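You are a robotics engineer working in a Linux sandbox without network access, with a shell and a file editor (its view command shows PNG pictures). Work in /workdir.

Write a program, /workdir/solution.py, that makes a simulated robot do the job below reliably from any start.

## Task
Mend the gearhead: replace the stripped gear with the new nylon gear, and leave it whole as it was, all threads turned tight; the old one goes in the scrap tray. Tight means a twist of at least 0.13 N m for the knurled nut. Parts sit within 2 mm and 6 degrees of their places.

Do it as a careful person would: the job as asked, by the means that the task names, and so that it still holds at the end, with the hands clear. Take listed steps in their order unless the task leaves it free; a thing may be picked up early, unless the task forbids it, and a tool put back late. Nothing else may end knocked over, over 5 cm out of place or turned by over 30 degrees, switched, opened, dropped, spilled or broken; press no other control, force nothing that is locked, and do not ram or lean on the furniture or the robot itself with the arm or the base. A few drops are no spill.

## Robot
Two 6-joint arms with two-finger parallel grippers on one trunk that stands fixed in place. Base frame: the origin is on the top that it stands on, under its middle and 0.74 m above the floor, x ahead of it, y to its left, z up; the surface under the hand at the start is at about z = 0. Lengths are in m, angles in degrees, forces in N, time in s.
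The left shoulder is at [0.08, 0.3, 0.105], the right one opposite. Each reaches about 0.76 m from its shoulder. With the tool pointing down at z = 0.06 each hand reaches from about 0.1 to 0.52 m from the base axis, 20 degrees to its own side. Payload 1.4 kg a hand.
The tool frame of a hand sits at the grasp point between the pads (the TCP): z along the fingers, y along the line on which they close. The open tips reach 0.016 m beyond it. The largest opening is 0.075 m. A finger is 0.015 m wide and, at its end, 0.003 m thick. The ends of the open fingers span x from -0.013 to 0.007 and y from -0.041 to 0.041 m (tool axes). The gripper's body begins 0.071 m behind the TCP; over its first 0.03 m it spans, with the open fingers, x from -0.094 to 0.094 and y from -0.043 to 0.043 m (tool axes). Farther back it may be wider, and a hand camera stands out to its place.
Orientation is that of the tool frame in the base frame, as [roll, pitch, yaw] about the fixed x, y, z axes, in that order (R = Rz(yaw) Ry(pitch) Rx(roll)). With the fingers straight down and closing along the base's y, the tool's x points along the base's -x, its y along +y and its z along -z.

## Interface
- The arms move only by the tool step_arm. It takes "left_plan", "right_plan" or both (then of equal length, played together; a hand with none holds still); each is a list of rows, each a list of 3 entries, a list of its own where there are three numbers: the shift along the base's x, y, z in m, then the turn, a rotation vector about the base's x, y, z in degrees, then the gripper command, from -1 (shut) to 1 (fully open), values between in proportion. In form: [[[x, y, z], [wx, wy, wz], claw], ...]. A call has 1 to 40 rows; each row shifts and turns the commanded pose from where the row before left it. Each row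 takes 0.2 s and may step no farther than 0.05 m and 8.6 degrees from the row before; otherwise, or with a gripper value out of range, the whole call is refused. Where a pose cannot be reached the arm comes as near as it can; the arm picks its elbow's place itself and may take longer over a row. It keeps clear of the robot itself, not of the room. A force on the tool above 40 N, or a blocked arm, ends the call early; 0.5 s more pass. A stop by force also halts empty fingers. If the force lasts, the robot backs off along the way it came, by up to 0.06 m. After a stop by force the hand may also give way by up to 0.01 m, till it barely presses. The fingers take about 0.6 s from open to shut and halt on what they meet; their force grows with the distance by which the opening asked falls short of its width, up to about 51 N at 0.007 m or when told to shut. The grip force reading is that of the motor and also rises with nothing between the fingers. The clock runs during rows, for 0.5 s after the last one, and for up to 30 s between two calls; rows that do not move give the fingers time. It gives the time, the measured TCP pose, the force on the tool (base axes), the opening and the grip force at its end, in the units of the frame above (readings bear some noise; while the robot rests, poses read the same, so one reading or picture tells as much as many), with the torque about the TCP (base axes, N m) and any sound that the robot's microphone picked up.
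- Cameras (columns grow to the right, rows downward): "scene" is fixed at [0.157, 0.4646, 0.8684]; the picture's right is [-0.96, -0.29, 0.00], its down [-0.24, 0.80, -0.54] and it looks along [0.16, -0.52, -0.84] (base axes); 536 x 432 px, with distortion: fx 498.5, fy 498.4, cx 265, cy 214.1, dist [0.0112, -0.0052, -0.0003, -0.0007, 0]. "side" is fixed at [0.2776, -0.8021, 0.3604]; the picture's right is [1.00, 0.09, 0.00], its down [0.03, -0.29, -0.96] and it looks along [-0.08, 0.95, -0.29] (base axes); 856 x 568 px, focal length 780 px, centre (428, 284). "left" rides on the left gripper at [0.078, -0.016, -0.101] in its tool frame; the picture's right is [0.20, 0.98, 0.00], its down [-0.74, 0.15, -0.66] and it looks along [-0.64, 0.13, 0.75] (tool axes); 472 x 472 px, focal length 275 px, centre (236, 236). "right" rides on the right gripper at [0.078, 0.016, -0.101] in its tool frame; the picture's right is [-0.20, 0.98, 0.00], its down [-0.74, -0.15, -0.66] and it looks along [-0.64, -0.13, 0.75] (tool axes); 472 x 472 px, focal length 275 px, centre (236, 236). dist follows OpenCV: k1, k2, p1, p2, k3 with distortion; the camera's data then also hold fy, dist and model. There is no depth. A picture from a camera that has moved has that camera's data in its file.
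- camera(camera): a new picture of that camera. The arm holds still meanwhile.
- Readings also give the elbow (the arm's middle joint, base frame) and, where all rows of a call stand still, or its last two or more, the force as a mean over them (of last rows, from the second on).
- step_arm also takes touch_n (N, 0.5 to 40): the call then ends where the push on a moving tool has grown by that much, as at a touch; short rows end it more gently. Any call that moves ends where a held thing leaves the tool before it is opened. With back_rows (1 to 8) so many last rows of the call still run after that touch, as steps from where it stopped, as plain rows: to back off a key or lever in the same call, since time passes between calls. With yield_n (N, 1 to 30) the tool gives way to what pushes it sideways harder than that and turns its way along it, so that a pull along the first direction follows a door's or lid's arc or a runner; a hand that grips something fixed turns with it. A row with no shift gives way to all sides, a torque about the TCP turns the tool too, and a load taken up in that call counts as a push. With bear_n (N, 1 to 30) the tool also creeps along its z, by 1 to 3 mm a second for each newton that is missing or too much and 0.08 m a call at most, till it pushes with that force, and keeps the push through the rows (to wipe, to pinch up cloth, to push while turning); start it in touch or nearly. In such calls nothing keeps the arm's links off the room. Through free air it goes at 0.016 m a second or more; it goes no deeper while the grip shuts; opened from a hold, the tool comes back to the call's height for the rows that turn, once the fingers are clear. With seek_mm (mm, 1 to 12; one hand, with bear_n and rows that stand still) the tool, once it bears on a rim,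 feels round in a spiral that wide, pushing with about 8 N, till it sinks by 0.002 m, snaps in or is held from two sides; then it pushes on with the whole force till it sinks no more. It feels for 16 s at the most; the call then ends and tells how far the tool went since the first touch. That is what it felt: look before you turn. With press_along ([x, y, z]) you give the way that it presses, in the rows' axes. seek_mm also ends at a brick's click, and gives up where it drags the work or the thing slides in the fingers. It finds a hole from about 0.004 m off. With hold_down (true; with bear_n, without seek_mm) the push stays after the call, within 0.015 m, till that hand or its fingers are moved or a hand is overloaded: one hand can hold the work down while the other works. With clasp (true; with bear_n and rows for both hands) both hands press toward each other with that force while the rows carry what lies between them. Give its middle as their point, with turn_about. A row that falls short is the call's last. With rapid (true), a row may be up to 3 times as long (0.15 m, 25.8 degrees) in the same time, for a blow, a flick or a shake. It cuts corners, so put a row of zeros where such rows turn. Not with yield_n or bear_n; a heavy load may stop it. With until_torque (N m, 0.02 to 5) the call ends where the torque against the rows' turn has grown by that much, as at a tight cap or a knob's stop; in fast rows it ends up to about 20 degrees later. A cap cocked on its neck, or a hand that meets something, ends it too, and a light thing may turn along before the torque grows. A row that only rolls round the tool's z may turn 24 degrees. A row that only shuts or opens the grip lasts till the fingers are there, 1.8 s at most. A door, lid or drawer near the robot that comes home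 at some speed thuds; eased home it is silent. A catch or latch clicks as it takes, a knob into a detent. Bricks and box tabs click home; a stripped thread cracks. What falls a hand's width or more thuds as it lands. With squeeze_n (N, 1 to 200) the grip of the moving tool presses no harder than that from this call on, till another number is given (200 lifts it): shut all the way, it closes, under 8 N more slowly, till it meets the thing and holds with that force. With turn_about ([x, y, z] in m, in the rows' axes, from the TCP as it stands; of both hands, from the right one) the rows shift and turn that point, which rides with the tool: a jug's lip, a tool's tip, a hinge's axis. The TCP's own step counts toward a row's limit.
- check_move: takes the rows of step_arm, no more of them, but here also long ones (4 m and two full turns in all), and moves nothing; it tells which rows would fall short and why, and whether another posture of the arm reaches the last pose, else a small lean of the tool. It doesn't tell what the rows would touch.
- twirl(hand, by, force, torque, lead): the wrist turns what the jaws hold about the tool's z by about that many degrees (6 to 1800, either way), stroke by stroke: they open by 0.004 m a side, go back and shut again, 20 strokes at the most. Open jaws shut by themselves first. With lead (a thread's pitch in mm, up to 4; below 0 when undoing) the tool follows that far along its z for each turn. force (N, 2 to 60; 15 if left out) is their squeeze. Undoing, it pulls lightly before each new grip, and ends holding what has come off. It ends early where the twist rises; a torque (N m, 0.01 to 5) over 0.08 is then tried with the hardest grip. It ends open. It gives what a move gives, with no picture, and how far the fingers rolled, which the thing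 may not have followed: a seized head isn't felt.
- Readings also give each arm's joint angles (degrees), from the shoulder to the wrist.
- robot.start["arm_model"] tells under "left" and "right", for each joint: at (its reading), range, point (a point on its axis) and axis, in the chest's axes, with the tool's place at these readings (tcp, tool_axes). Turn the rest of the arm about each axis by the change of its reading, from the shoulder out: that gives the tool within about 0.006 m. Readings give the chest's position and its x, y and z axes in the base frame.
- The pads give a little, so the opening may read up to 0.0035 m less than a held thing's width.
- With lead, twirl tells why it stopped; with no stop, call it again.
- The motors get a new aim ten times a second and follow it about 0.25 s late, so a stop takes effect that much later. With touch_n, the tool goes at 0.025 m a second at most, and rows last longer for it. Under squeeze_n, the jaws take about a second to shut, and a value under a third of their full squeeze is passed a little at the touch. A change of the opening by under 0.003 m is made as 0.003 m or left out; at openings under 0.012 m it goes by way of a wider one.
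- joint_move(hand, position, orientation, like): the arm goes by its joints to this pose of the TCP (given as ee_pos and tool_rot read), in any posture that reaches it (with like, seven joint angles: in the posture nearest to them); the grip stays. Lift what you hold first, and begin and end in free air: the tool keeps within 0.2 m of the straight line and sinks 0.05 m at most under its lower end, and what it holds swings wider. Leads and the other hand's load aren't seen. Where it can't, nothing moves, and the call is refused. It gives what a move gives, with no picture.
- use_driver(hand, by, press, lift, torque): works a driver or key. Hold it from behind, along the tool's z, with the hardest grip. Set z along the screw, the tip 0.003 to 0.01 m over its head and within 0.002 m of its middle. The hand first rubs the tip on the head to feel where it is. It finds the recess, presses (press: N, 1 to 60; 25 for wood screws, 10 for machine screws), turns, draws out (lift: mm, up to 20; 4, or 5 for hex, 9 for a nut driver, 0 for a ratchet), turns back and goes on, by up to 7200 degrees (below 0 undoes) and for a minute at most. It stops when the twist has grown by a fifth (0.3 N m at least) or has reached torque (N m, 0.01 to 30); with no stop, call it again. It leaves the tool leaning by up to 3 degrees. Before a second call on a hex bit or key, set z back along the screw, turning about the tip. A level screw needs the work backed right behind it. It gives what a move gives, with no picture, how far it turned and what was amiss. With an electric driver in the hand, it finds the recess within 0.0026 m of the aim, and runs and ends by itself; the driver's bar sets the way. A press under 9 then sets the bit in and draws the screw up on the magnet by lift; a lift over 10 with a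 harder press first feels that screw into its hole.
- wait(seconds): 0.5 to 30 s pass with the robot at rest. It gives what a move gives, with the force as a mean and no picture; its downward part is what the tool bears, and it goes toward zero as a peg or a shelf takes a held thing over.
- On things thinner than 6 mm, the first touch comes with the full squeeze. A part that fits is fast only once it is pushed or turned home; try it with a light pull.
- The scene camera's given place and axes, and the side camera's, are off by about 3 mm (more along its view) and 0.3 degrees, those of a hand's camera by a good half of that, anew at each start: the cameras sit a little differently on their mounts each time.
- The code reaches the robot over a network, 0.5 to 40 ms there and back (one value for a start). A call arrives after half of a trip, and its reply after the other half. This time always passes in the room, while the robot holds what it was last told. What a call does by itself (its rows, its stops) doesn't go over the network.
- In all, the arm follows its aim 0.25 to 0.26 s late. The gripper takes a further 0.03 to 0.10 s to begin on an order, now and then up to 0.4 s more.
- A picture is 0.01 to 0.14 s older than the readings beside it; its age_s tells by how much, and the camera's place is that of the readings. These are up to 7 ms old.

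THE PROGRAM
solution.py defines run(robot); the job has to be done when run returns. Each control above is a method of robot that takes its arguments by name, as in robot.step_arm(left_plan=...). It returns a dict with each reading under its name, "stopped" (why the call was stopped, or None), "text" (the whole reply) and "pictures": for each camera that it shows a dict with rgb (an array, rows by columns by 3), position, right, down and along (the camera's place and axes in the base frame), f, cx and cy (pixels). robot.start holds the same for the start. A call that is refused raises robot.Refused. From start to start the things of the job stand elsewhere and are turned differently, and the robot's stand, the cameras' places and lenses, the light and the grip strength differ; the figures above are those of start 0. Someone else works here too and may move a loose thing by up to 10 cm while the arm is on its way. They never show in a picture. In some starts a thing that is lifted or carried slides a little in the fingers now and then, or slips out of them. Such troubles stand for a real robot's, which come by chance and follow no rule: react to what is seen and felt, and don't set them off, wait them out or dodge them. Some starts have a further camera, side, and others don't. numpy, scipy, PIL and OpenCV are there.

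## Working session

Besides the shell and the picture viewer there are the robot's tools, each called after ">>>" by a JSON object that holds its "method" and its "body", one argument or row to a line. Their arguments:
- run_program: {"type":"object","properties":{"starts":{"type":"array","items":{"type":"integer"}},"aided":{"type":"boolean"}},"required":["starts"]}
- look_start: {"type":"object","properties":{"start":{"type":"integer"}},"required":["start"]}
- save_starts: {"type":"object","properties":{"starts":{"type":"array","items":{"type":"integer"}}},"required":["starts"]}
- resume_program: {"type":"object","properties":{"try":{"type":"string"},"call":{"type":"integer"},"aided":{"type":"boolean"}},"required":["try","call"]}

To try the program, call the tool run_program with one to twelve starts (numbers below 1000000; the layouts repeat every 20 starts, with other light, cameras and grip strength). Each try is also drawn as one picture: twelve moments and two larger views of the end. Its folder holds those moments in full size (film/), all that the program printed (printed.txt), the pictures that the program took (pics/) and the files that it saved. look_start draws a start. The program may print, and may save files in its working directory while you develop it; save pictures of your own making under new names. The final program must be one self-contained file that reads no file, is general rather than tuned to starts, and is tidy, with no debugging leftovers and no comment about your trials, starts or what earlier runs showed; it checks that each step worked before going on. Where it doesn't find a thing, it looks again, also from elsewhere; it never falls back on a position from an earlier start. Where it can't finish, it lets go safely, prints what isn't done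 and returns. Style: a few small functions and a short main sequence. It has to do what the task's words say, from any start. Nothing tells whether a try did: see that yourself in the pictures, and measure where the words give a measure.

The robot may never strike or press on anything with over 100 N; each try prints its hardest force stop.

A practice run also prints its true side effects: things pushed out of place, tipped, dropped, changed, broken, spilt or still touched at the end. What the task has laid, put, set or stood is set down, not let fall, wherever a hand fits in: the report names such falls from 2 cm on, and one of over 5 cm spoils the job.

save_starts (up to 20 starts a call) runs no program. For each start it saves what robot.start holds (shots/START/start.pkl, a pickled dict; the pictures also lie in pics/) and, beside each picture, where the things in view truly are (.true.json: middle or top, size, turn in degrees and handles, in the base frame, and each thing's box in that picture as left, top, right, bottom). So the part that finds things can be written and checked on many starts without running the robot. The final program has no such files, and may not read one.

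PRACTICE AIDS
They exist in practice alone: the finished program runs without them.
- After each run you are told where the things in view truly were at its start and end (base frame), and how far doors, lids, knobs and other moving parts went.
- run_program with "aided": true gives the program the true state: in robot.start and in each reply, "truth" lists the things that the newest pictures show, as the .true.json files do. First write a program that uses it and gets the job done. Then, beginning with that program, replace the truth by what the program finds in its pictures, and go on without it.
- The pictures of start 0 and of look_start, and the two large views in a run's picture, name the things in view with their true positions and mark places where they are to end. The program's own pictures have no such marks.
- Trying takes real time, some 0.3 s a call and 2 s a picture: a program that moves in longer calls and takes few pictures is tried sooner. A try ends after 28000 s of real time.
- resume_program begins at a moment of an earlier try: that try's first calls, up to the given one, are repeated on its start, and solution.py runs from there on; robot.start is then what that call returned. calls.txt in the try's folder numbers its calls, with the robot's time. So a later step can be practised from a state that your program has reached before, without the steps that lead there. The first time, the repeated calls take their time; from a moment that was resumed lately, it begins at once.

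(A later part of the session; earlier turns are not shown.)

```bash
cd /workdir; cat dev/c5_nut.py dev/c6_job.py dev/c7_main.py
```

```text
# ---------------------------------------------------------------- the nuts

SPAN = 116 * DEG
LEAD = 1 * MM / (2 * np.pi)
THREAD = 2060 * DEG
# The wrist winds up by one degree for about 0.1 N m.
SNUG, FIRM, TIGHT = np.array([0.7, 1.5, 2.1]) * DEG


class Wrench:
    """A hand that turns a nut, which stands at place, stroke by stroke."""

    def __init__(self, arm, place):
        self.arm, self.place, self.hold = arm, np.array(place), NUT.held(0)
        self.low, self.high = (sign * next((span for span in SPAN - np.arange(0, 60, 4) * DEG
                                            if arm.lean(self.tool(sign * span)) < 10 * DEG), 0) for sign in (-1, 1))
        self.roll, self.lead, self.turned = 0.0, np.zeros(6), 0.0

    def tool(self, roll):
        return level(self.place, self.arm.bearing(self.place) + roll) @ inverse(self.hold)

    def arc(self, roll):
        start, self.roll = self.roll, roll
        return [self.tool(angle) for angle in np.linspace(start, roll, int(abs(roll - start) / (22 * DEG)) + 2)[1:]]

    def regrip(self, roll):
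        """Opens the fingers and rolls back round the nut."""
        self.hold = NUT.held(0)
        self.arm.swing(NUT.width + SLACK, *self.arc(roll), lead=self.lead)
        self.lead[:3] += 0.6 * self.arm.miss(self.tool(roll))[:3]

    def turn(self, roll):
        """Turns the nut with the hardest grip. Gives the angle by which the wrist is wound up."""
        by = roll - self.roll
        self.place[2] += LEAD * by
        self.turned += abs(by)
        self.arm.swing(*[0.0][:int(self.arm.jaws > 0)], *self.arc(roll), lead=self.lead)
        note("turn", (self.turned / DEG, self.arm.lag()[5] / DEG, self.arm.miss(self.tool(roll))[:3] * 1000, self.lead[:3] * 1000))
        if not self.arm.holds(NUT):
            raise Mishap("the fingers have come off a nut")
        return self.arm.lag()[5] * np.sign(by)

    def undo(self):
        """Turns the nut till a light pull lifts it."""
        self.arm.settle(self.tool(self.low), 1.2 * MM, 2)
        self.roll, self.lead[:3] = self.low, self.arm.lag()[:3]
        while self.turned < 1.6 * THREAD:
            self.turn(self.high)
            if self.arm.pull():
                return
            self.regrip(self.low)
        raise Mishap("a nut does not come off")

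    def start(self, nut):
        """Presses the held nut on its stud and turns it once. Tells whether the thread has taken it."""
        self.hold, self.roll, self.turned = nut.hold, self.high, 0.0
        self.place[:2] = (self.arm.pose() @ nut.hold)[:2, 3]
        self.place[2] = nut.seat[2, 3] + NUT.entry
        self.arm.sink(raised(self.tool(self.high), -0.004), 1.5 * MM, 0.007)
        note("on stud", (gap(self.arm.pose() @ nut.hold, nut.seat)[:3] * 1000,))
        self.lead[:3] = self.arm.lag()[:3] - 0.003 * UP[:3]
        self.turn(self.low)
        self.lead[2] += 0.004
        self.arm.shift(0.004 * UP)
        self.place[:2] = nut.seat[:2, 3]
        return not self.arm.pull()

    def tighten(self):
        """Runs the nut down, and turns it on in small steps till the wrist is wound up enough."""
        while self.turned + self.high - self.low < 0.85 * THREAD:
            self.regrip(self.high)
            self.turn(self.low)
        twists, bearing = [], 0.0
        twist = most = 0.0
        while twist < TIGHT and bearing < 50 * DEG and self.turned < 1.6 * THREAD:
            if self.roll < self.low + 4 * DEG:
                self.regrip(self.high)
            step = min(np.clip(12 * (TIGHT - twist), 4 * DEG, 20 * DEG), self.roll - self.low)
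            twists.append(self.turn(self.roll - step))
            twist = twists[-1] - min(np.median(twists[:8]), DEG)
            most, bearing = max(most, twist), (bearing + step) * (twist > SNUG)
        self.arm.shift(-self.arm.lag() * [0, 0, 0, 0, 0, 0.7])
        self.arm.move(NUT.width + SLACK, raised(self.arm.pose(), 0.025), lead=self.lead)
        note("tight", (self.turned / DEG, most / DEG))
        if most < FIRM:
            raise Mishap("a nut does not get tight")


# ---------------------------------------------------------------- the job

TRUNK = [ring(AXIS, radius, top)[:, 0] for radius, top in ((0.052, 0.05), (0.035, 0.1), (0.018, 0.2))]
TRIES = [level((0, 0, 0))] * 2 + [level(apply(spun(k * 2.4), [radius * MM, 0, 0]), turned * DEG) for k, (radius, turned)
                                  in enumerate([(0.9, 0), (0.9, 0), (0.9, 0), (0, 1), (0, -1), (1.8, 0), (1.8, 0), (1.8, 0)])]


def steps(reach, step):
    return np.arange(-int(reach / step), int(reach / step) + 1) * step


class Job:
    def __init__(self, robot):
        self.robot, self.bench, self.frame = robot, Bench(), None
        self.arms = [Arm(robot, side) for side in ("right", "left")]
        self.resting, self.active = set(), self.arms[0]

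    # ------------------------------------------------------------ looking

    def rest(self, arm):
        if arm not in self.resting:
            arm.travel(arm.facing(arm.foot + [0.2, 0.1 * arm.foot[1], 0]))
            self.resting.add(arm)

    def use(self, arm):
        for other in self.arms:
            if other is not arm:
                self.rest(other)
        self.resting.discard(arm)
        self.active = arm
        return arm

    def overviews(self):
        for arm in self.arms:
            self.rest(arm)
        for name in ("scene", "side"):
            if name in self.robot.start["pictures"]:
                yield View(self.robot.camera(camera=name)["pictures"][name])

    def lay_out(self):
        def seat(centre, z):
            return self.frame @ pose([*centre, z])

        self.nuts = [Part("nut", NUT, seat(stud, COVER_TOP)) for stud in STUDS]
        self.cover = Part("cover", COVER, seat(AXIS, BASE_TOP))
        self.output = Part("output gear", OUTPUT_GEAR, seat(SHAFT, 0.0245))
        self.old_gear = Part("stripped gear", OLD_GEAR, seat(MIDDLE, 0.0315))
        self.new_gear = Part("new gear", NEW_GEAR, seat(MIDDLE, 0.0315), False)
        self.brass = Part("brass gear", BRASS_GEAR, seat(INPUT, 0.0245))
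        self.tray = Part("scrap tray", TRAY, None, False)
        self.parts = [*self.nuts, self.cover, self.output, self.old_gear, self.new_gear, self.brass, self.tray]

    def survey(self):
        """Finds the gearhead, the new gear and the scrap tray."""
        views = [View(self.robot.start["pictures"]["scene"]), *self.overviews()]
        for arm in self.arms:
            if not any(arm.find_mount() or arm.shift(0.02 * UP) for _ in range(3)):
                raise Trouble(f"the {arm.side} hand's camera does not show its fingers")
        self.find_frame(views)
        self.lay_out()
        for view in views:
            self.bench.see(view)
        for arm in self.arms[::-1]:
            views += self.take_bearings(arm)
        for part in self.new_gear, self.tray:
            score, found = max((self.search(view, part, self.frame, 0.5) for view in views), key=first)
            note("survey", (part.name, score, found[:3, 3] * 1000 if score else 0))
            part.pose = found if score > part.kind.likely else next(self.hunt(part))

    def stand(self, arm, roll=0.0):
        """Takes a hand to where it has the gearhead in sight."""
        reach = (self.frame[:3, 3] - arm.foot) * [1, 1, 0]
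        self.use(arm).travel(arm.facing(arm.foot + reach * min(1, 0.41 / norm(reach)), roll))

    def find_frame(self, views):
        """Finds the gearhead, with the hands if need be, and makes sure from close by which way round it stands."""
        share, frame = max(map(find_gearhead, views), key=first)
        for arm in self.arms:
            if share < 0.55:
                self.use(arm).travel(arm.facing([0.22, 0.2 * arm.foot[1], 0]))
                share, frame = find_gearhead(arm.look(), 3)
        if share < 0.55:
            raise Trouble("the gearhead is not in sight")
        self.frame, arm = frame, self.arms[1]
        self.stand(arm)
        view, shape = arm.look(), gearhead_shape(None, STUDS, True, True)
        self.frame = max(frame, frame @ spun(np.pi), key=lambda T: view.register(shape, T, doubt(15, 2.5)).count)
        note("flip", ([view.register(shape, T, doubt(15, 2.5)).count for T in (frame, frame @ spun(np.pi))],))

    def take_bearings(self, arm):
        """Learns a hand's errors from pictures of the gearhead, and gives these pictures."""
        views = []
        for roll in np.array([0, 80, -80, -40, 40, 0]) * DEG:
            self.stand(arm, roll)
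            if self.sight(arm):
                views.append(self.view)
            if len(views) == 3:
                return views
        raise Trouble(f"the {arm.side} hand cannot make out the gearhead")

    def hulls(self, skip=None):
        """The things on the bench whose places are known."""
        loose = [part for part in self.parts if part.pose is not None and not part.fitted and part is not skip]
        return [apply(self.frame, corners(box)) for box in FIXTURE] + [part.hull() for part in loose]

    def heights(self, part):
        return self.bench.heights(self.hulls(part) + TRUNK + [arm.base for arm in self.arms], None if part.pose is None else part.hull())

    def search(self, view, part, near, reach):
        return view.without(self.hulls(part)).search(part.kind, near[:3, 3] * [1, 1, 0], reach)

    def sight(self, arm):
        """Looks with a hand, and measures what it holds and where it is. Tells whether the gearhead showed."""
        view = arm.look()
        if arm.load is not None:
            self.check_hold(arm, view)
            view = view.without([apply(view.pose @ inverse(arm.mount) @ arm.load.hold, arm.load.kind.hull)])
        nuts = [stud for stud, nut in zip(STUDS, self.nuts) if nut.fitted]
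        shape = gearhead_shape(apply(inverse(self.frame), view.pose[:3, 3]), nuts, self.cover.fitted, self.output.fitted)
        located = arm.locate(view, self.frame, shape)
        view.pose, self.view = arm.pose() @ arm.mount, view
        self.taken = self.bench.see(view) if arm.fixes else np.zeros_like(self.bench.bare)
        note("at", apply(inverse(self.frame), arm.pose()[:3, 3]) * 1000)
        return located

    def check_hold(self, arm, view):
        """Measures how the held part sits in the fingers."""
        part, view = arm.load, view.without([])
        view.pose = arm.mount
        turns = [yaw for yaw in part.kind.turns if abs(yaw) < 9 * DEG]
        spread = doubt([2, 0.5, 0.5], [0.7, 1.5, 2 * (len(turns) > 1) + 0.01])
        near = variants(part.hold, (steps(0.002, 0.6 * MM), [0], [0]), turns)
        fit = view.measure(part.kind.shape, near, spread)
        note("hold", view, fit, fit.pose[:3, 3] * 1000, fit.pose[:2, 2] / DEG)
        if fit.share < 0.48:
            wide = [variants(nudge(part.hold, [0, 0, 0, 0, tilt, 0]), (steps(0.01, MM), [0], steps(0.008, 4 * MM) + 0.004), turns)
                    for tilt in steps(21 * DEG, 7 * DEG)]
            slid = view.measure(part.kind.shape, np.concatenate(wide), spread + doubt([0, 0, 2], [0, 3, 0]), 10)
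            note("slid", view, slid, slid.pose[:3, 3] * 1000, slid.pose[:2, 2] / DEG)
            fit = slid if slid.count > 1.25 * fit.count else fit
        if fit.share > 0.48 and fit.count > 11:
            part.hold = fit.pose

    def measure(self, part, near, reach):
        """Looks for the edges of a part that stands about at near in the newest picture."""
        kind, grid = part.kind, steps(reach, 0.7 * MM if part.kind.round else 1.5 * MM)
        fit = self.view.measure(kind.shape, variants(near, (grid, grid, [0]), kind.turns),
                                doubt([2, 2, 0.7], [0.3, 0.3, 2 * (len(kind.turns) > 1) + 0.01]))
        note(part.name, self.view, fit, fit.pose[:3, 3] * 1000, heading(fit.pose) / DEG)
        if fit.share > 0.65 and fit.count > 0.35 * len(kind.shape.pairs):
            return level(fit.pose[:3, 3], heading(fit.pose))
        return None

    def spot(self, part):
        """Looks for a loose part in the newest picture, near where it was. Tells whether it showed."""
        for reach in 0.015, 0.13:
            score, found = self.search(self.view, part, part.pose, reach)
            note("search", (part.name, reach, score))
            if score > 0.55 and part is not self.tray:
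                found = self.measure(part, found @ spun(heading(part.pose) * part.kind.round), 0.003)
            if score > 0.55 and found is not None:
                part.pose = found
                return True
        return False

    def lookouts(self, part, near):
        """Pictures from the fixed cameras, and then from the hands wherever they have room."""
        for view in self.overviews():
            yield view
        stands = [(arm, arm.facing(apply(level(arm.foot * [1, 1, 0], bearing * np.sign(arm.foot[1])), [radius, 0, TRAVEL]), roll))
                  for arm in self.arms for bearing in np.array([-70, -35, 0, 35]) * DEG
                  for radius, roll in ((0.35, 0), (0.25, 1.2), (0.25, -1.2))]
        for arm, stand in sorted(stands, key=lambda pair: norm((pair[1] - near)[:2, 3])):
            if self.bench.room(self.heights(part), arm, stand, OPEN) > 0.01:
                self.use(arm).travel(stand, OPEN)
                self.sight(arm)
                yield self.view

    def hunt(self, part):
        """Gives the likely poses of a lost part, from more and more pictures."""
        near, tried = self.frame if part.pose is None else part.pose, []
        for view in self.lookouts(part, near):
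            for reach in 0.13, 0.5:
                score, found = self.search(view, part, near, reach)
                note("hunt", (part.name, reach, score))
                if score > part.kind.likely and sum(norm(gap(found, T)[:2]) < 0.03 for T in tried) < 2:
                    tried.append(found)
                    yield found
                    break
        raise Trouble(f"the {part.name} is not to be found")

    # ------------------------------------------------------------ carrying

    def holds(self, arm, part):
        """The ways to hold a part in which this hand's wrist can bring it to its seat."""
        holds = [part.kind.held(grip) for grip in part.kind.grips]
        return [hold for hold in holds if part.kind.round or abs(arm.roll(part.seat @ inverse(hold))) < SPAN]

    def grasp(self, arm, part, T, holds=None, heights=None):
        """The best tool pose for a part that stands on the bench at T, with its cost."""
        heights, best = self.heights(part) if heights is None else heights, (np.inf, None)
        for hold in holds or self.holds(arm, part):
            tool = T @ inverse(hold)
            tight = max(0, 0.01 - self.bench.room(heights, arm, tool, part.kind.width + SLACK + 4 * MM))
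            cost = tight / (2 * MM) + 0.2 * abs(arm.roll(tool)) + 4 * arm.stops_near(tool)
            if cost < best[0] and tight < 0.06:
                best = min(best, (cost + arm.lean(raised(tool, 0.02)) / (2 * DEG), tool), key=first)
        return best

    def take(self, arm, part, tool):
        """Comes down round a part and shuts the fingers."""
        arm.move(raised(tool, 0.004), lead=arm.lag(), pace=0.012)
        arm.settle(tool, MM, 3)
        arm.move(0.0, STILL)
        if not arm.holds(part.kind):
            raise Mishap(f"the {part.name} is not in the fingers")
        hold = inverse(arm.pose()) @ part.pose
        hold[1, 3] = 0
        if not part.fitted:
            self.bench.bare |= self.bench.patch(part.hull())
        self.have(arm, part, hold)

    def have(self, arm, part, hold):
        """Notes how a part sits in the fingers that have just shut on it."""
        arm.load, part.hold, part.pose, part.fitted = part, hold, None, False
        self.check_hold(arm, arm.look())
        part.gripped = part.hold

    def release(self, arm, height=0.0):
        """Opens the fingers; the part stays where it stands."""
        part, arm.load = arm.load, None
        T = arm.pose() @ part.hold
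        part.pose = at_height(level(T[:3, 3], heading(T)), height)
        arm.move(min(OPEN, part.kind.width + SLACK), raised(arm.pose(), 0.03), lead=arm.lag(), pace=0.015)

    def set_down(self, arm, tool, height=0.0):
        """Lowers the held part till it stands, and lets go."""
        arm.move(raised(tool, 0.008), lead=arm.lag(), pace=0.025)
        arm.sink(raised(tool, -0.012), 3 * MM, 0.006)
        note("set down", (arm.pose()[2, 3] - tool[2, 3]) * 1000)
        self.release(arm, height)

    def turned_holds(self, part):
        return [part.hold @ spun(yaw) for yaw in (ANY_WAY if part.kind.round else (0, np.pi))]

    def free_spot(self, arm, taker):
        """A place on bare mat for the held part: on this hand's side, or where the taker's can have it, too."""
        part, hands = arm.load, {arm, taker or arm}
        heights, near = self.heights(part), self.frame[:3, 3] + [-0.05, 0.4 * sum(hand.foot[1] for hand in hands), 0]
        for margin, inner, outer in (0.026, 0.22, 0.39), (0.02, 0.18, 0.41), (0.014, 0.16, 0.44):
            for spot in self.bench.spots(heights, part.kind, heading(self.frame), near, margin):
                if all(inner < norm((spot[:3, 3] - hand.foot)[:2]) < outer for hand in hands):
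                    cost, tool = self.grasp(arm, part, spot, self.turned_holds(part), heights)
                    if cost < 1 and (taker is None or self.grasp(taker, part, tool @ part.hold, None, heights)[0] < 1):
                        return tool @ part.hold
        raise Trouble(f"there is no room for the {part.name}")

    def park(self, arm, taker=None):
        """Stands the held part on the mat, at a spot that still looks bare from close by."""
        part = arm.load
        for _ in range(4):
            spot = self.free_spot(arm, taker)
            arm.travel(spot @ inverse(part.hold))
            self.sight(arm)
            patch = self.bench.patch(apply(spot, part.kind.hull))
            note("spot", (spot[:3, 3] * 1000, (patch & self.taken).sum(), patch.sum()))
            if (patch & self.taken).sum() < 0.3 * patch.sum():
                return self.set_down(arm, spot @ inverse(part.hold))
            self.bench.bare &= ~self.taken
        raise Trouble(f"there is no room for the {part.name}")

    def pick(self, arm, part):
        """Tries once to pick up a loose part: True if it is held, False if it was elsewhere, None if it didn't show."""
        tool = self.grasp(arm, part, part.pose)[1]
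        self.use(arm).travel(tool, min(OPEN, part.kind.width + 2 * SLACK))
        for rise in 0.03, None:
            self.sight(arm)
            if not self.spot(part):
                return None
            last, (cost, tool) = tool, self.grasp(arm, part, part.pose)
            if tool is None or norm(gap(tool, last)[:2]) > (0.02 if rise else 0.006):
                return False
            arm.move(*arm.way(arm.pose(), raised(tool, rise or 0.02)), min(OPEN, part.kind.width + SLACK + 4 * MM),
                     lead=arm.lag())
        self.take(arm, part, tool)
        return True

    def fetch(self, arm, part):
        """Gets a loose part into this hand from wherever it is; the other hand brings it nearer if need be."""
        if arm.load is part:
            return
        for hand in self.arms:
            if hand.load is part:
                self.park(hand, arm)
        guesses, shown = self.hunt(part), None if part.pose is None else True
        for _ in range(12):
            if shown is None:
                part.pose = next(guesses)
            costs = {hand: self.grasp(hand, part, part.pose)[0] for hand in self.arms}
            hand = arm if costs[arm] < min(costs.values()) + 1.5 else min(costs, key=costs.get)
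            shown = self.pick(hand, part) if costs[hand] < np.inf else None
            if shown and hand is arm and part.hold[2, 2] < -np.cos(3 * DEG):
                return
            if shown:
                self.park(hand, arm)
        raise Trouble(f"the {part.name} cannot be picked up")

    # ------------------------------------------------------------ the gearhead

    def along(self, arm, tools):
        """Of some tool poses, the one with the camera looking along the gearhead."""
        return min(tools, key=lambda tool: 2 * abs(wrap(heading(tool) - heading(self.frame) - np.pi / 2, np.pi))
                   + abs(arm.roll(tool)))

    def seat_grasp(self, arm, part):
        return self.along(arm, [part.seat @ inverse(hold) for hold in self.holds(arm, part)])

    def nearest(self, T):
        return min(self.arms, key=lambda arm: norm((T[:3, 3] - arm.foot)[:2]))

    def arm_for(self, part):
        if part.kind is NUT:
            return self.nearest(part.seat)
        return min(self.arms, key=lambda arm: arm.lean(raised(self.seat_grasp(arm, part), part.kind.entry + 0.006)) / DEG
                   + (arm.side == "left"))

    def approach(self, arm, part, tool):
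        """Brings the open fingers over a fitted part, and makes sure of where they are."""
        arm.travel(tool, min(OPEN, part.kind.width + SLACK + 8 * MM * (part.kind is not NUT)))
        self.sight(arm)
        arm.move(raised(tool, 0.025), lead=arm.lag())
        if not self.sight(arm):
            raise Mishap("the gearhead is not where it was seen")

    def lift_out(self, arm, part):
        """Draws a fitted part straight up off its pins."""
        tool = self.seat_grasp(arm, part)
        self.approach(arm, part, tool)
        self.take(arm, part, tool)
        arm.move(*arm.way(arm.pose(), raised(arm.pose(), part.kind.entry + 0.01), 0.005), lead=arm.lag())

    def line_up(self, arm, seat):
        """Brings the held part to rest just over the pins of a seat."""
        part, over = arm.load, raised(seat, arm.load.kind.entry + 0.003)
        if part.has_slid():
            raise Mishap(f"the {part.name} has slid in the fingers")
        arm.move(*arm.way(arm.pose(), raised(over, 0.004) @ inverse(part.hold)), lead=arm.lag())
        arm.settle(over @ inverse(part.hold), 0.5 * MM, 2)
        for _ in range(3):
            self.sight(arm)
            note("miss", gap(arm.pose() @ part.hold, seat) * np.repeat([1000, 1 / DEG], 3))
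            if arm.settle(over @ inverse(part.hold), 0.45 * MM):
                break

    def meshing_seats(self, part):
        """The seats of a part, turned so that a gear's teeth fall between those of the pinion that drives it."""
        if not part.kind.teeth:
            return [part.seat]
        driver = self.new_gear if part is self.output else self.brass
        phase = (heading(self.frame) - heading(driver.pose)) * PINION
        return [level(part.seat[:3, 3], heading(self.frame) + (phase + k * 2 * np.pi) / part.kind.teeth)
                for k in range(part.kind.teeth)]

    def push_home(self, arm, seat):
        """Lowers a part that is on its pins; a gear is turned a little if its teeth meet. Tells whether it is home."""
        part = arm.load
        for share in (0, 1 / 3, -1 / 3, 1 / 6, 1 / 2) if part.kind.teeth else (0, 0):
            tool = seat @ spun(share * 2 * np.pi / max(part.kind.teeth, 1)) @ inverse(part.hold)
            if share:
                arm.settle(at_height(tool, arm.pose()[2, 3] + 0.003), MM, 3)
            arm.sink(raised(tool, -0.003), 3 * MM)
            self.sight(arm)
            note("home", gap(arm.pose() @ part.hold, seat) * np.repeat([1000, 1 / DEG], 3))
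            if (arm.pose() @ part.hold)[2, 3] < seat[2, 3] + 1.5 * MM:
                return True
        return False

    def insert(self, arm, part):
        """Sets the held part on its pins."""
        tool = self.along(arm, [seat @ inverse(part.hold) for seat in self.meshing_seats(part)])
        part.seat = tool @ part.hold
        arm.travel(tool)
        self.sight(arm)
        for shift in TRIES:
            seat = part.seat @ shift
            self.line_up(arm, seat)
            if arm.sink(raised(seat, part.kind.entry - 0.004) @ inverse(part.hold), 1.5 * MM) and self.push_home(arm, seat):
                self.release(arm, seat[2, 3])
                part.fitted = True
                return
        raise Mishap(f"the {part.name} does not go onto its seat")

    def unscrew(self, arm, nut):
        """Turns a nut off its stud and holds it."""
        wrench = Wrench(arm, nut.seat[:3, 3])
        self.approach(arm, nut, wrench.tool(wrench.low))
        arm.move(wrench.tool(wrench.low), lead=arm.lag(), pace=0.012)
        wrench.undo()
        self.have(arm, nut, NUT.held(0))

    def screw_on(self, arm, nut):
        """Starts the held nut on its stud and turns it tight."""
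        nut.hold = nut.hold @ spun(heading(inverse(nut.hold)))
        wrench = Wrench(arm, nut.seat[:3, 3] + [0, 0, NUT.entry])
        arm.travel(wrench.tool(wrench.high))
        self.sight(arm)
        for shift in TRIES[1:5]:
            self.line_up(arm, level(nut.seat[:3, 3], heading(wrench.tool(wrench.high))) @ shift)
            if wrench.start(nut):
                arm.load, nut.pose, nut.fitted = None, nut.seat, True
                return wrench.tighten()
        raise Mishap("a nut does not take its thread")

    # ------------------------------------------------------------ the steps

    def remove(self, arm, part):
        if part.fitted:
            (self.unscrew if part.kind is NUT else self.lift_out)(self.use(arm), part)

    def take_off(self, part):
        """Takes a part off the gearhead, and stands it on the mat or, if it is scrap, in the tray."""
        arm = self.arm_for(part)
        self.remove(arm, part)
        if part is self.old_gear:
            return self.scrap(part)
        self.fetch(arm, part)
        self.park(arm)

    def scrap(self, part):
        """Stands a part in the middle of the scrap tray."""
        guesses, shown = self.hunt(self.tray), self.tray.pose is not None
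        for roll in np.tile([0, 70, -70], 3) * DEG:
            if not shown:
                for arm in self.arms:
                    if arm.load is part:
                        self.park(arm)
                self.tray.pose = next(guesses)
            arm = self.nearest(self.tray.pose)
            self.fetch(arm, part)
            last = self.tray.pose
            arm.travel(arm.facing(last[:3, 3], roll))
            self.sight(arm)
            shown = self.spot(self.tray)
            if shown and norm(gap(self.tray.pose, last)[:2]) < 0.025:
                floor, holds = raised(self.tray.pose, TRAY_FLOOR), self.turned_holds(part)
                tool = self.grasp(arm, part, floor, holds, self.heights(self.tray))[1]
                if tool is not None:
                    arm.travel(tool)
                    self.set_down(arm, tool, TRAY_FLOOR)
                    arm.travel(arm.pose())
                    self.sight(arm)
                    return self.measure(part, part.pose, 0.004)
        raise Trouble("the scrap tray cannot be reached")

    def put_on(self, part):
        """Fetches a part and fits it."""
        arm = self.arm_for(part)
        self.remove(arm, part)
        self.fetch(arm, part)
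        (self.screw_on if part.kind is NUT else self.insert)(arm, part)

    def recover(self, part):
        """Frees the hand after a mishap, and looks for where the part has got to."""
        arm = self.active
        if arm.load is not None and arm.holds(part.kind):
            return self.park(arm)
        if arm.load is not None:
            arm.load, part.pose = None, arm.pose() @ part.hold
        arm.move(min(OPEN, part.kind.width + SLACK))
        arm.travel(arm.pose())
        if part.pose is None:
            return
        part.fitted = False
        if norm(gap(part.pose, part.seat)[:2]) < 0.03:
            self.sight(arm)
            part.fitted = any(self.measure(part, raised(part.seat, rise), MM) is not None for rise in (0, 0.003, 0.006))
        part.pose = part.seat if part.fitted else level(part.pose[:3, 3] * [1, 1, 0], heading(part.pose))

    def do(self, step, part):
        note("STEP", self, None, step.__name__, part.name)
        for attempt in range(6):
            try:
                if attempt:
                    self.recover(part)
                return step(part)
            except Mishap as mishap:
                print(f"{mishap}; trying again".capitalize())
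                note("MISHAP", str(mishap))
        raise Trouble(f"the {part.name} keeps going wrong")

    def withdraw(self, arm):
        """Sets down what a hand still holds, and takes the hand out of the way."""
        for _ in range(3):
            try:
                if arm.load is not None and arm.holds(arm.load.kind):
                    self.park(self.use(arm))
                arm.load = None
                if arm not in self.resting:
                    arm.move(min(OPEN, arm.read("opening") + SLACK))
                return self.rest(arm)
            except (Trouble, self.robot.Refused) as trouble:
                print(f"The {arm.side} hand is not clear yet: {trouble}")


def run(robot):
    job, todo = Job(robot), []
    try:
        job.survey()
        todo += [(job.take_off, part) for part in (*job.nuts, job.cover, job.output, job.old_gear)]
        todo += [(job.put_on, part) for part in (job.new_gear, job.output, job.cover, *job.nuts)]
        while todo:
            job.do(*todo[0])
            del todo[0]
    except (Trouble, robot.Refused) as trouble:
        note("TROUBLE", str(trouble))
        undone = ", ".join(f"{step.__name__.replace('_', ' ')} the {part.name}" for step, part in todo)
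        print(f"Stopped: {trouble}. Not done: {undone or 'the whole job'}.")
    for arm in job.arms:
        job.withdraw(arm)
```

```bash
cd /workdir; bash dev/final.sh; grep -n "note(" solution.py; wc -l solution.py; python3 -m pyflakes solution.py 2>/dev/null | head; cat dev/devtools.py; cat dev/m1.py dev/m2.py dev/inject.py dev/d1.py dev/dd.py
```

```text
1408 solution.py
import pickle,time,os,sys,numpy as np,cv2
np.set_printoptions(precision=3,suppress=True,linewidth=200)
T0=time.time(); LOG=[None]; CNT=[0]; STEP=[-1]; QUIET=[False,False]
def load(run):
    out=[]
    with open('/workdir/runs/%s/trace.pkl'%run,'rb') as f:
        while True:
            try: out.append(pickle.load(f))
            except EOFError: return out
def log(*a):
    if any(QUIET): return
    if LOG[0] is None: LOG[0]=open('log.txt','a',buffering=1)
    print(*a,file=LOG[0])
def note(tag,view=None,fit=None,*more):
    if any(QUIET): return
    if tag=='STEP':
        STEP[0]+=1; checkpoint(view,'%02d'%STEP[0]); return log('=====',more[0].replace('_',' '),more[1])
    if fit is None: return log('  #',tag,*[np.round(v,2) if isinstance(v,(float,np.ndarray)) else v for v in (view if isinstance(view,tuple) else (view,))])
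    log('  #',tag,'share %.2f n %d'%(fit.share,fit.count),np.round(fit.x*1000,1),*more)
    im=cv2.resize(view.rgb[...,::-1],None,fx=2,fy=2,interpolation=cv2.INTER_CUBIC).copy()
    for p,s,h in zip(fit.pixels,fit.seen,fit.hit):
        if s: cv2.circle(im,tuple(np.int32(np.clip((p+.5)*16,-1e5,1e5))),8,(0,0,255) if h else (255,0,255),-1,cv2.LINE_AA,3)
    os.makedirs('fits',exist_ok=True); cv2.imwrite('fits/%03d_%s.jpg'%(CNT[0],tag.replace(' ','_')),im[:720])
def brief(t):
    return ' | '.join('%s %s t%s y%s'%(x['name'][:14],(np.array(x['centre'])*1000).round().astype(int).tolist(),x['tilt'],int(x['yaw'])) for x in t if 'centre' in x and x['name'].split()[-1] in('nut','gear','cover'))
class Spy:
    def __init__(s,r,replay=None):
        s.r=r; s.start=r.start; s.Refused=r.Refused; s.f=open('trace.pkl','wb'); s.tr=None; s.old=[]
        if replay:
            s.old=load(replay[0])[:replay[1]+1]; s.start=s.old.pop(0)[2]; QUIET[0]=True
        pickle.dump(('start',{},s.start),s.f); s.last=s.start
    def __getattr__(s,name):
        def f(**kw):
            t=time.time(); CNT[0]+=1
            if not s.old: QUIET[0]=False
            try:
                if s.old:
                    n,kw0,r=s.old.pop(0)
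                    if n!=name: QUIET[0]=False; log('REPLAY MISMATCH',CNT[0],n,name); raise SystemExit('replay mismatch')
                    kw=kw0
                else: r=getattr(s.r,name)(**kw)
            except s.Refused as e: log(CNT[0],name,'REFUSED',e); raise
            s.last=r
            pickle.dump((name,kw,{k:v for k,v in r.items() if k!='text'}),s.f); s.f.flush()
            h=kw.get('hand') or ('left' if 'left_plan' in kw else 'right')
            o={k:(round(v,3) if isinstance(v,float) else v) for k,v in kw.items() if not k.endswith('plan')}
            if name=='camera': log(CNT[0],name,kw['camera'])
            else:
                pl=kw.get(h+'_plan'); d=''
                if pl: d='n%d d%s w%s g%.1f'%(len(pl),(np.sum([x[0] for x in pl],0)*1000).round(1),np.sum([x[1] for x in pl],0).round(1),(pl[-1][2]+1)*37.5)
                ex=[f'{k}: {v}' for k,v in r.items() if k not in ('text','truth','pictures','stopped','clock') and not k.startswith(('left_','right_','chest')) and 'joints allow' not in k]
                o.pop('rapid',0)
                if 'clock' in r: log(CNT[0],name[:4],h[0],d,o or '','-> t%.0f/%.0f'%(r['clock'],time.time()-T0),(np.array(r[h+'_ee_pos'])*1000).round(1),'F',r.get(h+'_mean force',r[h+'_wrist_force']),'Mz',r[h+'_moment'][2],'o%.1f gf%.0f'%(r[h+'_opening']*1000,r[h+'_finger_force']),r['stopped'] or '',*ex)
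                else: log(CNT[0],name,o,*ex)
            if r.get('truth'):
                b=set(brief(r['truth']).split(' | '))
                if s.tr is not None and b-s.tr: log('     truth:',' | '.join(sorted(b-s.tr)))
                s.tr=b
            return r
        return f
def save(name,obj): pickle.dump(obj,open(name+'.pkl','wb'))
ARM=('aim','jaws','error','spread','looked_at','fixes','mount','angles')
def checkpoint(job,name):
    st=dict(call=CNT[0],start=job.robot.start,frame=job.frame,bare=job.bench.bare,resting=[a.side for a in job.resting],
        arms={a.side:({k:getattr(a,k) for k in ARM},{k:v for k,v in a.reply.items() if k!='pictures'},None if a.load is None else job.parts.index(a.load)) for a in job.arms},
        parts=[(p.name,p.pose,p.fitted,p.hold,p.seat) for p in job.parts])
    pickle.dump(st,open('cp%s.pkl'%name,'wb')); log('=== checkpoint',name,'after call',CNT[0])
def restore(Job,spy,path):
    st=pickle.load(open('/workdir/runs/'+path+'.pkl','rb')); spy.start=st['start']; CNT[0]=st['call']
    job=Job(spy); job.frame=st['frame']; job.bench.bare=st['bare']; job.lay_out()
    for p,(n,ps,f,h,seat) in zip(job.parts,st['parts']):
        assert p.name==n,(p.name,n); p.pose,p.fitted,p.hold=ps,f,h
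        if seat is not None: p.seat=seat
    for a in job.arms:
        d,a.reply,l=st['arms'][a.side]; a.__dict__.update(d); a.load=None if l is None else job.parts[l]
        if a.side in st['resting']: job.resting.add(a)
        else: job.active=a
    return job


_run = run
def run(robot): _run(Spy(robot))


_run = run
def run(robot):
    robot.start["pictures"].pop("side", None)
    _run(Spy(robot))


# development only: opens the fingers on the way, to see how dropped parts land
DROP = dict(row=None, rng=None)
_play = Arm.play
def play(self, rows, **options):
    if self.load is not None and DROP['row'] is not None:
        moving = [k for k, (step, jaws) in enumerate(rows) if norm(step[:3]) > 0]
        if len(moving) > DROP['row']:
            k = moving[DROP['row']]; DROP['row'] = None
            wide = min(OPEN, self.load.kind.width + 0.008)
            rows = rows[:k] + [(step, wide) for step, _ in rows[k:k + 2]]
            log('@@@@@ injected drop of', self.load.name)
        else:
            DROP['row'] -= len(moving)
    return _play(self, rows, **options)
Arm.play = play


# development only: opens the fingers on the way, to see how dropped parts land
DROP = dict(row=None, rng=None)
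_play = Arm.play
def play(self, rows, **options):
    if self.load is not None and DROP['row'] is not None:
        moving = [k for k, (step, jaws) in enumerate(rows) if norm(step[:3]) > 0]
        if len(moving) > DROP['row']:
            k = moving[DROP['row']]; DROP['row'] = None
            wide = min(OPEN, self.load.kind.width + 0.008)
            rows = rows[:k] + [(step, wide) for step, _ in rows[k:k + 2]]
            log('@@@@@ injected drop of', self.load.name)
        else:
            DROP['row'] -= len(moving)
    return _play(self, rows, **options)
Arm.play = play

NAMES = {'nut': 'knurled nut', 'cover': 'gearhead cover', 'new gear': 'new nylon gear'}
def run(robot):
    rng = np.random.default_rng(int(robot.start['pictures']['scene']['rgb'].sum()))
    robot = Spy(robot); job = Job(robot); job.survey(); data = []
    def pack(v): return dict(rgb=v.rgb, pose=v.pose, focal=v.focal, centre=v.centre, lens=v.lens, blocked=v.blocked > .5)
    def shoot(arm, truth):
        out = []
        for roll in np.array([80, 0, -80]) * DEG:
            job.stand(arm, roll); arm.move(OPEN); job.sight(arm); out.append(pack(job.view)); truth.append(robot.last.get('truth', []))
        return out
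    def trial(part, rows):
        arm = job.arm_for(part)
        before = shoot(arm, [])
        if part.fitted:
            if part.kind is NUT:
                job.remove(arm, part); DROP['row'] = int(rng.integers(*rows))
            else: DROP['row'] = int(rng.integers(*rows))
        else:
            job.fetch(arm, part); DROP['row'] = int(rng.integers(*rows))
        try:
            job.remove(arm, part); job.park(arm); log('NO DROP'); DROP['row'] = None; return None
        except Mishap as m: log('mishap', m)
        was = arm.pose() @ part.hold; arm.load = None
        arm.travel(arm.pose(), OPEN); robot.wait(seconds=2)
        truth = []; after = shoot(arm, truth)
        fixed = [pack(v) for v in job.overviews()]; truth.append(robot.last.get('truth', []))
        name = NAMES.get(part.name, part.name); known = [p.pose[:3, 3] for p in job.nuts if p.pose is not None and part.kind is NUT]
        found = [t for T in truth for t in T if t['name'] == name and all(norm(np.array(t['centre'][:2]) - k[:2]) > .008 for k in known)]
        t = found[-1] if found else None; close = []
        if t:
            c = np.array(t['centre']); rel = apply(inverse(job.frame), c)
            print(part.name, 'from', (apply(inverse(job.frame), was[:3, 3]) * 1000).round(), 'to', (rel * 1000).round(), 'tilt', t['tilt'], 'yaw', t['yaw'])
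            hand = job.nearest(level(c))
            if .16 < norm((c - hand.foot)[:2]) < .43:
                for roll in np.array([-60, 30]) * DEG:
                    job.use(hand).travel(hand.facing(c, roll), OPEN); job.sight(hand); close.append(pack(job.view))
            part.pose = level([*c[:2], 0], job_yaw(t, part))
        else: print(part.name, 'lost')
        data.append(dict(name=part.name, before=before, after=after, close=close, fixed=fixed, truth=t, frame=job.frame, was=was,
                         parts=[(p.name, p.pose, p.fitted, p.seat) for p in job.parts], index=job.parts.index(part), bare=job.bench.bare.copy()))
        save('data', data)
        return rel if t else np.ones(3)
    def job_yaw(t, part): return (t['yaw'] + 90) * DEG
    def on_gearhead(rel): return rel is not None and abs(rel[0]) < .04 and abs(rel[1]) < .08
    try:
        for nut in job.nuts:
            rel = trial(nut, (0, 9))
            if rel is not None and norm(rel[:2] - apply(inverse(job.frame), nut.seat[:3, 3])[:2]) < .003:
                nut.fitted, nut.pose = True, nut.seat; job.do(job.take_off, nut)
        if rng.random() < .3:
            if on_gearhead(trial(job.cover, (7, 18))): return
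        else: job.do(job.take_off, job.cover)
        if on_gearhead(trial(job.output, (3, 14))): 
            if rng.random() < 2: trial(job.new_gear, (1, 12)); return
        trial(job.old_gear, (4, 14))
        trial(job.new_gear, (1, 12))
    except (Trouble, robot.Refused) as trouble:
        print('TROUBLE', trouble)
import pickle,glob,numpy as np,cv2,sys
sys.path.insert(0,'/workdir/dev')
def module(path='/workdir/solution.py'):
    ns={}; exec(compile(open(path).read(),path,'exec'),ns); ns['note']=lambda *a:None; return ns
def cases(pat='019_*'):
    for f in sorted(glob.glob('/workdir/runs/%s/data.pkl'%pat)):
        for i,d in enumerate(pickle.load(open(f,'rb'))):
            d['id']=f.split('/')[-2].split('start')[1]+'.%d'%i; yield d
def view(ns,p):
    v=object.__new__(ns['View']); v.__dict__.update(p); v.blocked=np.float32(p['blocked']); v.image=cv2.GaussianBlur(v.rgb.astype(np.float32),(0,0),.6); return v
def crop(v,c,r=70,size=230,im=None):
    u=v.project(np.array(c)).round().astype(int); im=v.rgb[...,::-1] if im is None else im
    u=np.clip(u,0,np.array(im.shape[1::-1])-1)
    return cv2.resize(cv2.copyMakeBorder(im,r,r,r,r,0)[u[1]:u[1]+2*r,u[0]:u[0]+2*r],(size,size),interpolation=cv2.INTER_CUBIC)
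def sheet(ims,path,n=8):
    ims=list(ims)
    while len(ims)%n: ims.append(ims[0]*0)
    cv2.imwrite(path,np.vstack([np.hstack(ims[i:i+n]) for i in range(0,len(ims),n)]))
```

>>> {"method": "run_program", "body": {
  "starts": [200,201,202]
}}

```text
start 200: the program ran to its end; ended at 952 s after 748 calls; force stops 0; side effects: none; picture: runs/020_start200/film.png
truly, at the start (base frame, m): gearhead cover middle [0.32, -0.08, 0.041], turned -90.0 degrees; new nylon gear middle [0.258, -0.239, 0.008], turned -179.0 degrees; output gear middle [0.32, -0.11, 0.051], turned -90.0 degrees; knurled nut middle [0.3, -0.021, 0.06], turned -90.0 degrees; knurled nut middle [0.34, -0.021, 0.06], turned -90.0 degrees; knurled nut middle [0.3, -0.139, 0.06], turned -90.0 degrees; knurled nut middle [0.339, -0.139, 0.06], turned -90.0 degrees; scrap top [0.481, 0.233, 0.004], turned -128.0 degrees; scrap tray middle [0.481, 0.233, 0.018], turned -128.0 degrees; parts tray middle [0.39, -0.41, 0.01], turned -90.0 degrees; gearhead leaflet middle [0.548, -0.09, 0.133], turned -102.0 degrees; taped stock carton middle [0.695, -0.53, 0.055], turned -94.0 degrees
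truly, at the end (base frame, m): gearhead cover middle [0.32, -0.081, 0.041], turned -90.0 degrees; new nylon gear middle [0.32, -0.079, 0.039], turned -104.0 degrees; output gear middle [0.32, -0.11, 0.051], turned -148.0 degrees; knurled nut middle [0.301, -0.021, 0.059], turned 93.0 degrees; knurled nut middle [0.34, -0.021, 0.059], turned 93.0 degrees; knurled nut middle [0.3, -0.139, 0.059], turned 87.0 degrees; knurled nut middle [0.34, -0.139, 0.059], turned 86.0 degrees; stripped gear middle [0.483, 0.236, 0.012], turned 5.0 degrees; scrap top [0.481, 0.233, 0.004], turned -128.0 degrees; parts tray middle [0.39, -0.41, 0.01], turned -90.0 degrees; scrap tray middle [0.481, 0.233, 0.018], turned -128.0 degrees; gearhead leaflet middle [0.549, -0.091, 0.133], turned -102.0 degrees
The cover has slipped from the fingers; trying again

start 201: the program ran to its end; ended at 917 s after 719 calls; force stops 0; side effects: none; picture: runs/020_start201/film.png
truly, at the start (base frame, m): gearhead cover middle [0.27, -0.08, 0.041], turned -90.0 degrees; new nylon gear middle [0.372, 0.007, 0.008], turned -176.0 degrees; output gear middle [0.27, -0.11, 0.051], turned -90.0 degrees; knurled nut middle [0.25, -0.021, 0.06], turned -90.0 degrees; knurled nut middle [0.29, -0.021, 0.06], turned -90.0 degrees; knurled nut middle [0.25, -0.139, 0.06], turned -90.0 degrees; knurled nut middle [0.289, -0.139, 0.06], turned -90.0 degrees; scrap top [0.209, 0.162, 0.004], turned -56.0 degrees; parts tray middle [0.34, -0.41, 0.01], turned -90.0 degrees; scrap tray middle [0.209, 0.162, 0.018], turned -56.0 degrees; gearhead leaflet middle [0.578, -0.012, 0.133], turned -77.0 degrees; taped stock carton middle [0.645, -0.53, 0.055], turned -94.0 degrees
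truly, at the end (base frame, m): gearhead cover middle [0.27, -0.08, 0.041], turned -90.0 degrees; brass gear middle [0.27, -0.051, 0.031], turned -90.0 degrees; new nylon gear middle [0.27, -0.079, 0.039], turned -131.0 degrees; output gear middle [0.27, -0.11, 0.051], turned -98.0 degrees; knurled nut middle [0.25, -0.021, 0.059], turned 86.0 degrees; knurled nut middle [0.29, -0.021, 0.059], turned 89.0 degrees; knurled nut middle [0.251, -0.139, 0.059], turned 95.0 degrees; knurled nut middle [0.289, -0.139, 0.059], turned 88.0 degrees; stripped gear middle [0.214, 0.164, 0.012], turned -54.0 degrees; scrap top [0.209, 0.162, 0.004], turned -56.0 degrees; parts tray middle [0.34, -0.41, 0.01], turned -90.0 degrees; scrap tray middle [0.209, 0.162, 0.018], turned -56.0 degrees; gearhead leaflet middle [0.578, -0.012, 0.133], turned -77.0 degrees; taped stock carton middle [0.645, -0.53, 0.055], turned -94.0 degrees

start 202: the program ran to its end; ended at 929 s after 726 calls; force stops 0; side effects: none; picture: runs/020_start202/film.png
truly, at the start (base frame, m): gearhead cover middle [0.32, -0.03, 0.041], turned -90.0 degrees; new nylon gear middle [0.277, -0.213, 0.008], turned 15.0 degrees; output gear middle [0.32, -0.06, 0.051], turned -90.0 degrees; knurled nut middle [0.3, 0.029, 0.06], turned -90.0 degrees; knurled nut middle [0.34, 0.029, 0.06], turned -90.0 degrees; knurled nut middle [0.3, -0.089, 0.06], turned -90.0 degrees; knurled nut middle [0.339, -0.089, 0.06], turned -90.0 degrees; scrap top [0.337, 0.3, 0.004], turned -68.0 degrees; scrap tray middle [0.337, 0.3, 0.018], turned -68.0 degrees; parts tray middle [0.39, -0.36, 0.01], turned -90.0 degrees; gearhead leaflet middle [0.627, -0.024, 0.133], turned -75.0 degrees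; taped stock carton middle [0.695, -0.48, 0.055], turned -94.0 degrees
truly, at the end (base frame, m): gearhead cover middle [0.32, -0.03, 0.041], turned -90.0 degrees; new nylon gear middle [0.32, -0.029, 0.039], turned 131.0 degrees; output gear middle [0.32, -0.06, 0.051], turned -82.0 degrees; knurled nut middle [0.301, 0.029, 0.059], turned 93.0 degrees; knurled nut middle [0.339, 0.029, 0.059], turned 92.0 degrees; knurled nut middle [0.301, -0.089, 0.059], turned 89.0 degrees; knurled nut middle [0.34, -0.089, 0.059], turned 81.0 degrees; stripped gear middle [0.338, 0.303, 0.012], turned -40.0 degrees; scrap top [0.337, 0.3, 0.004], turned -68.0 degrees; scrap tray middle [0.337, 0.3, 0.018], turned -68.0 degrees; parts tray middle [0.39, -0.36, 0.01], turned -90.0 degrees
```

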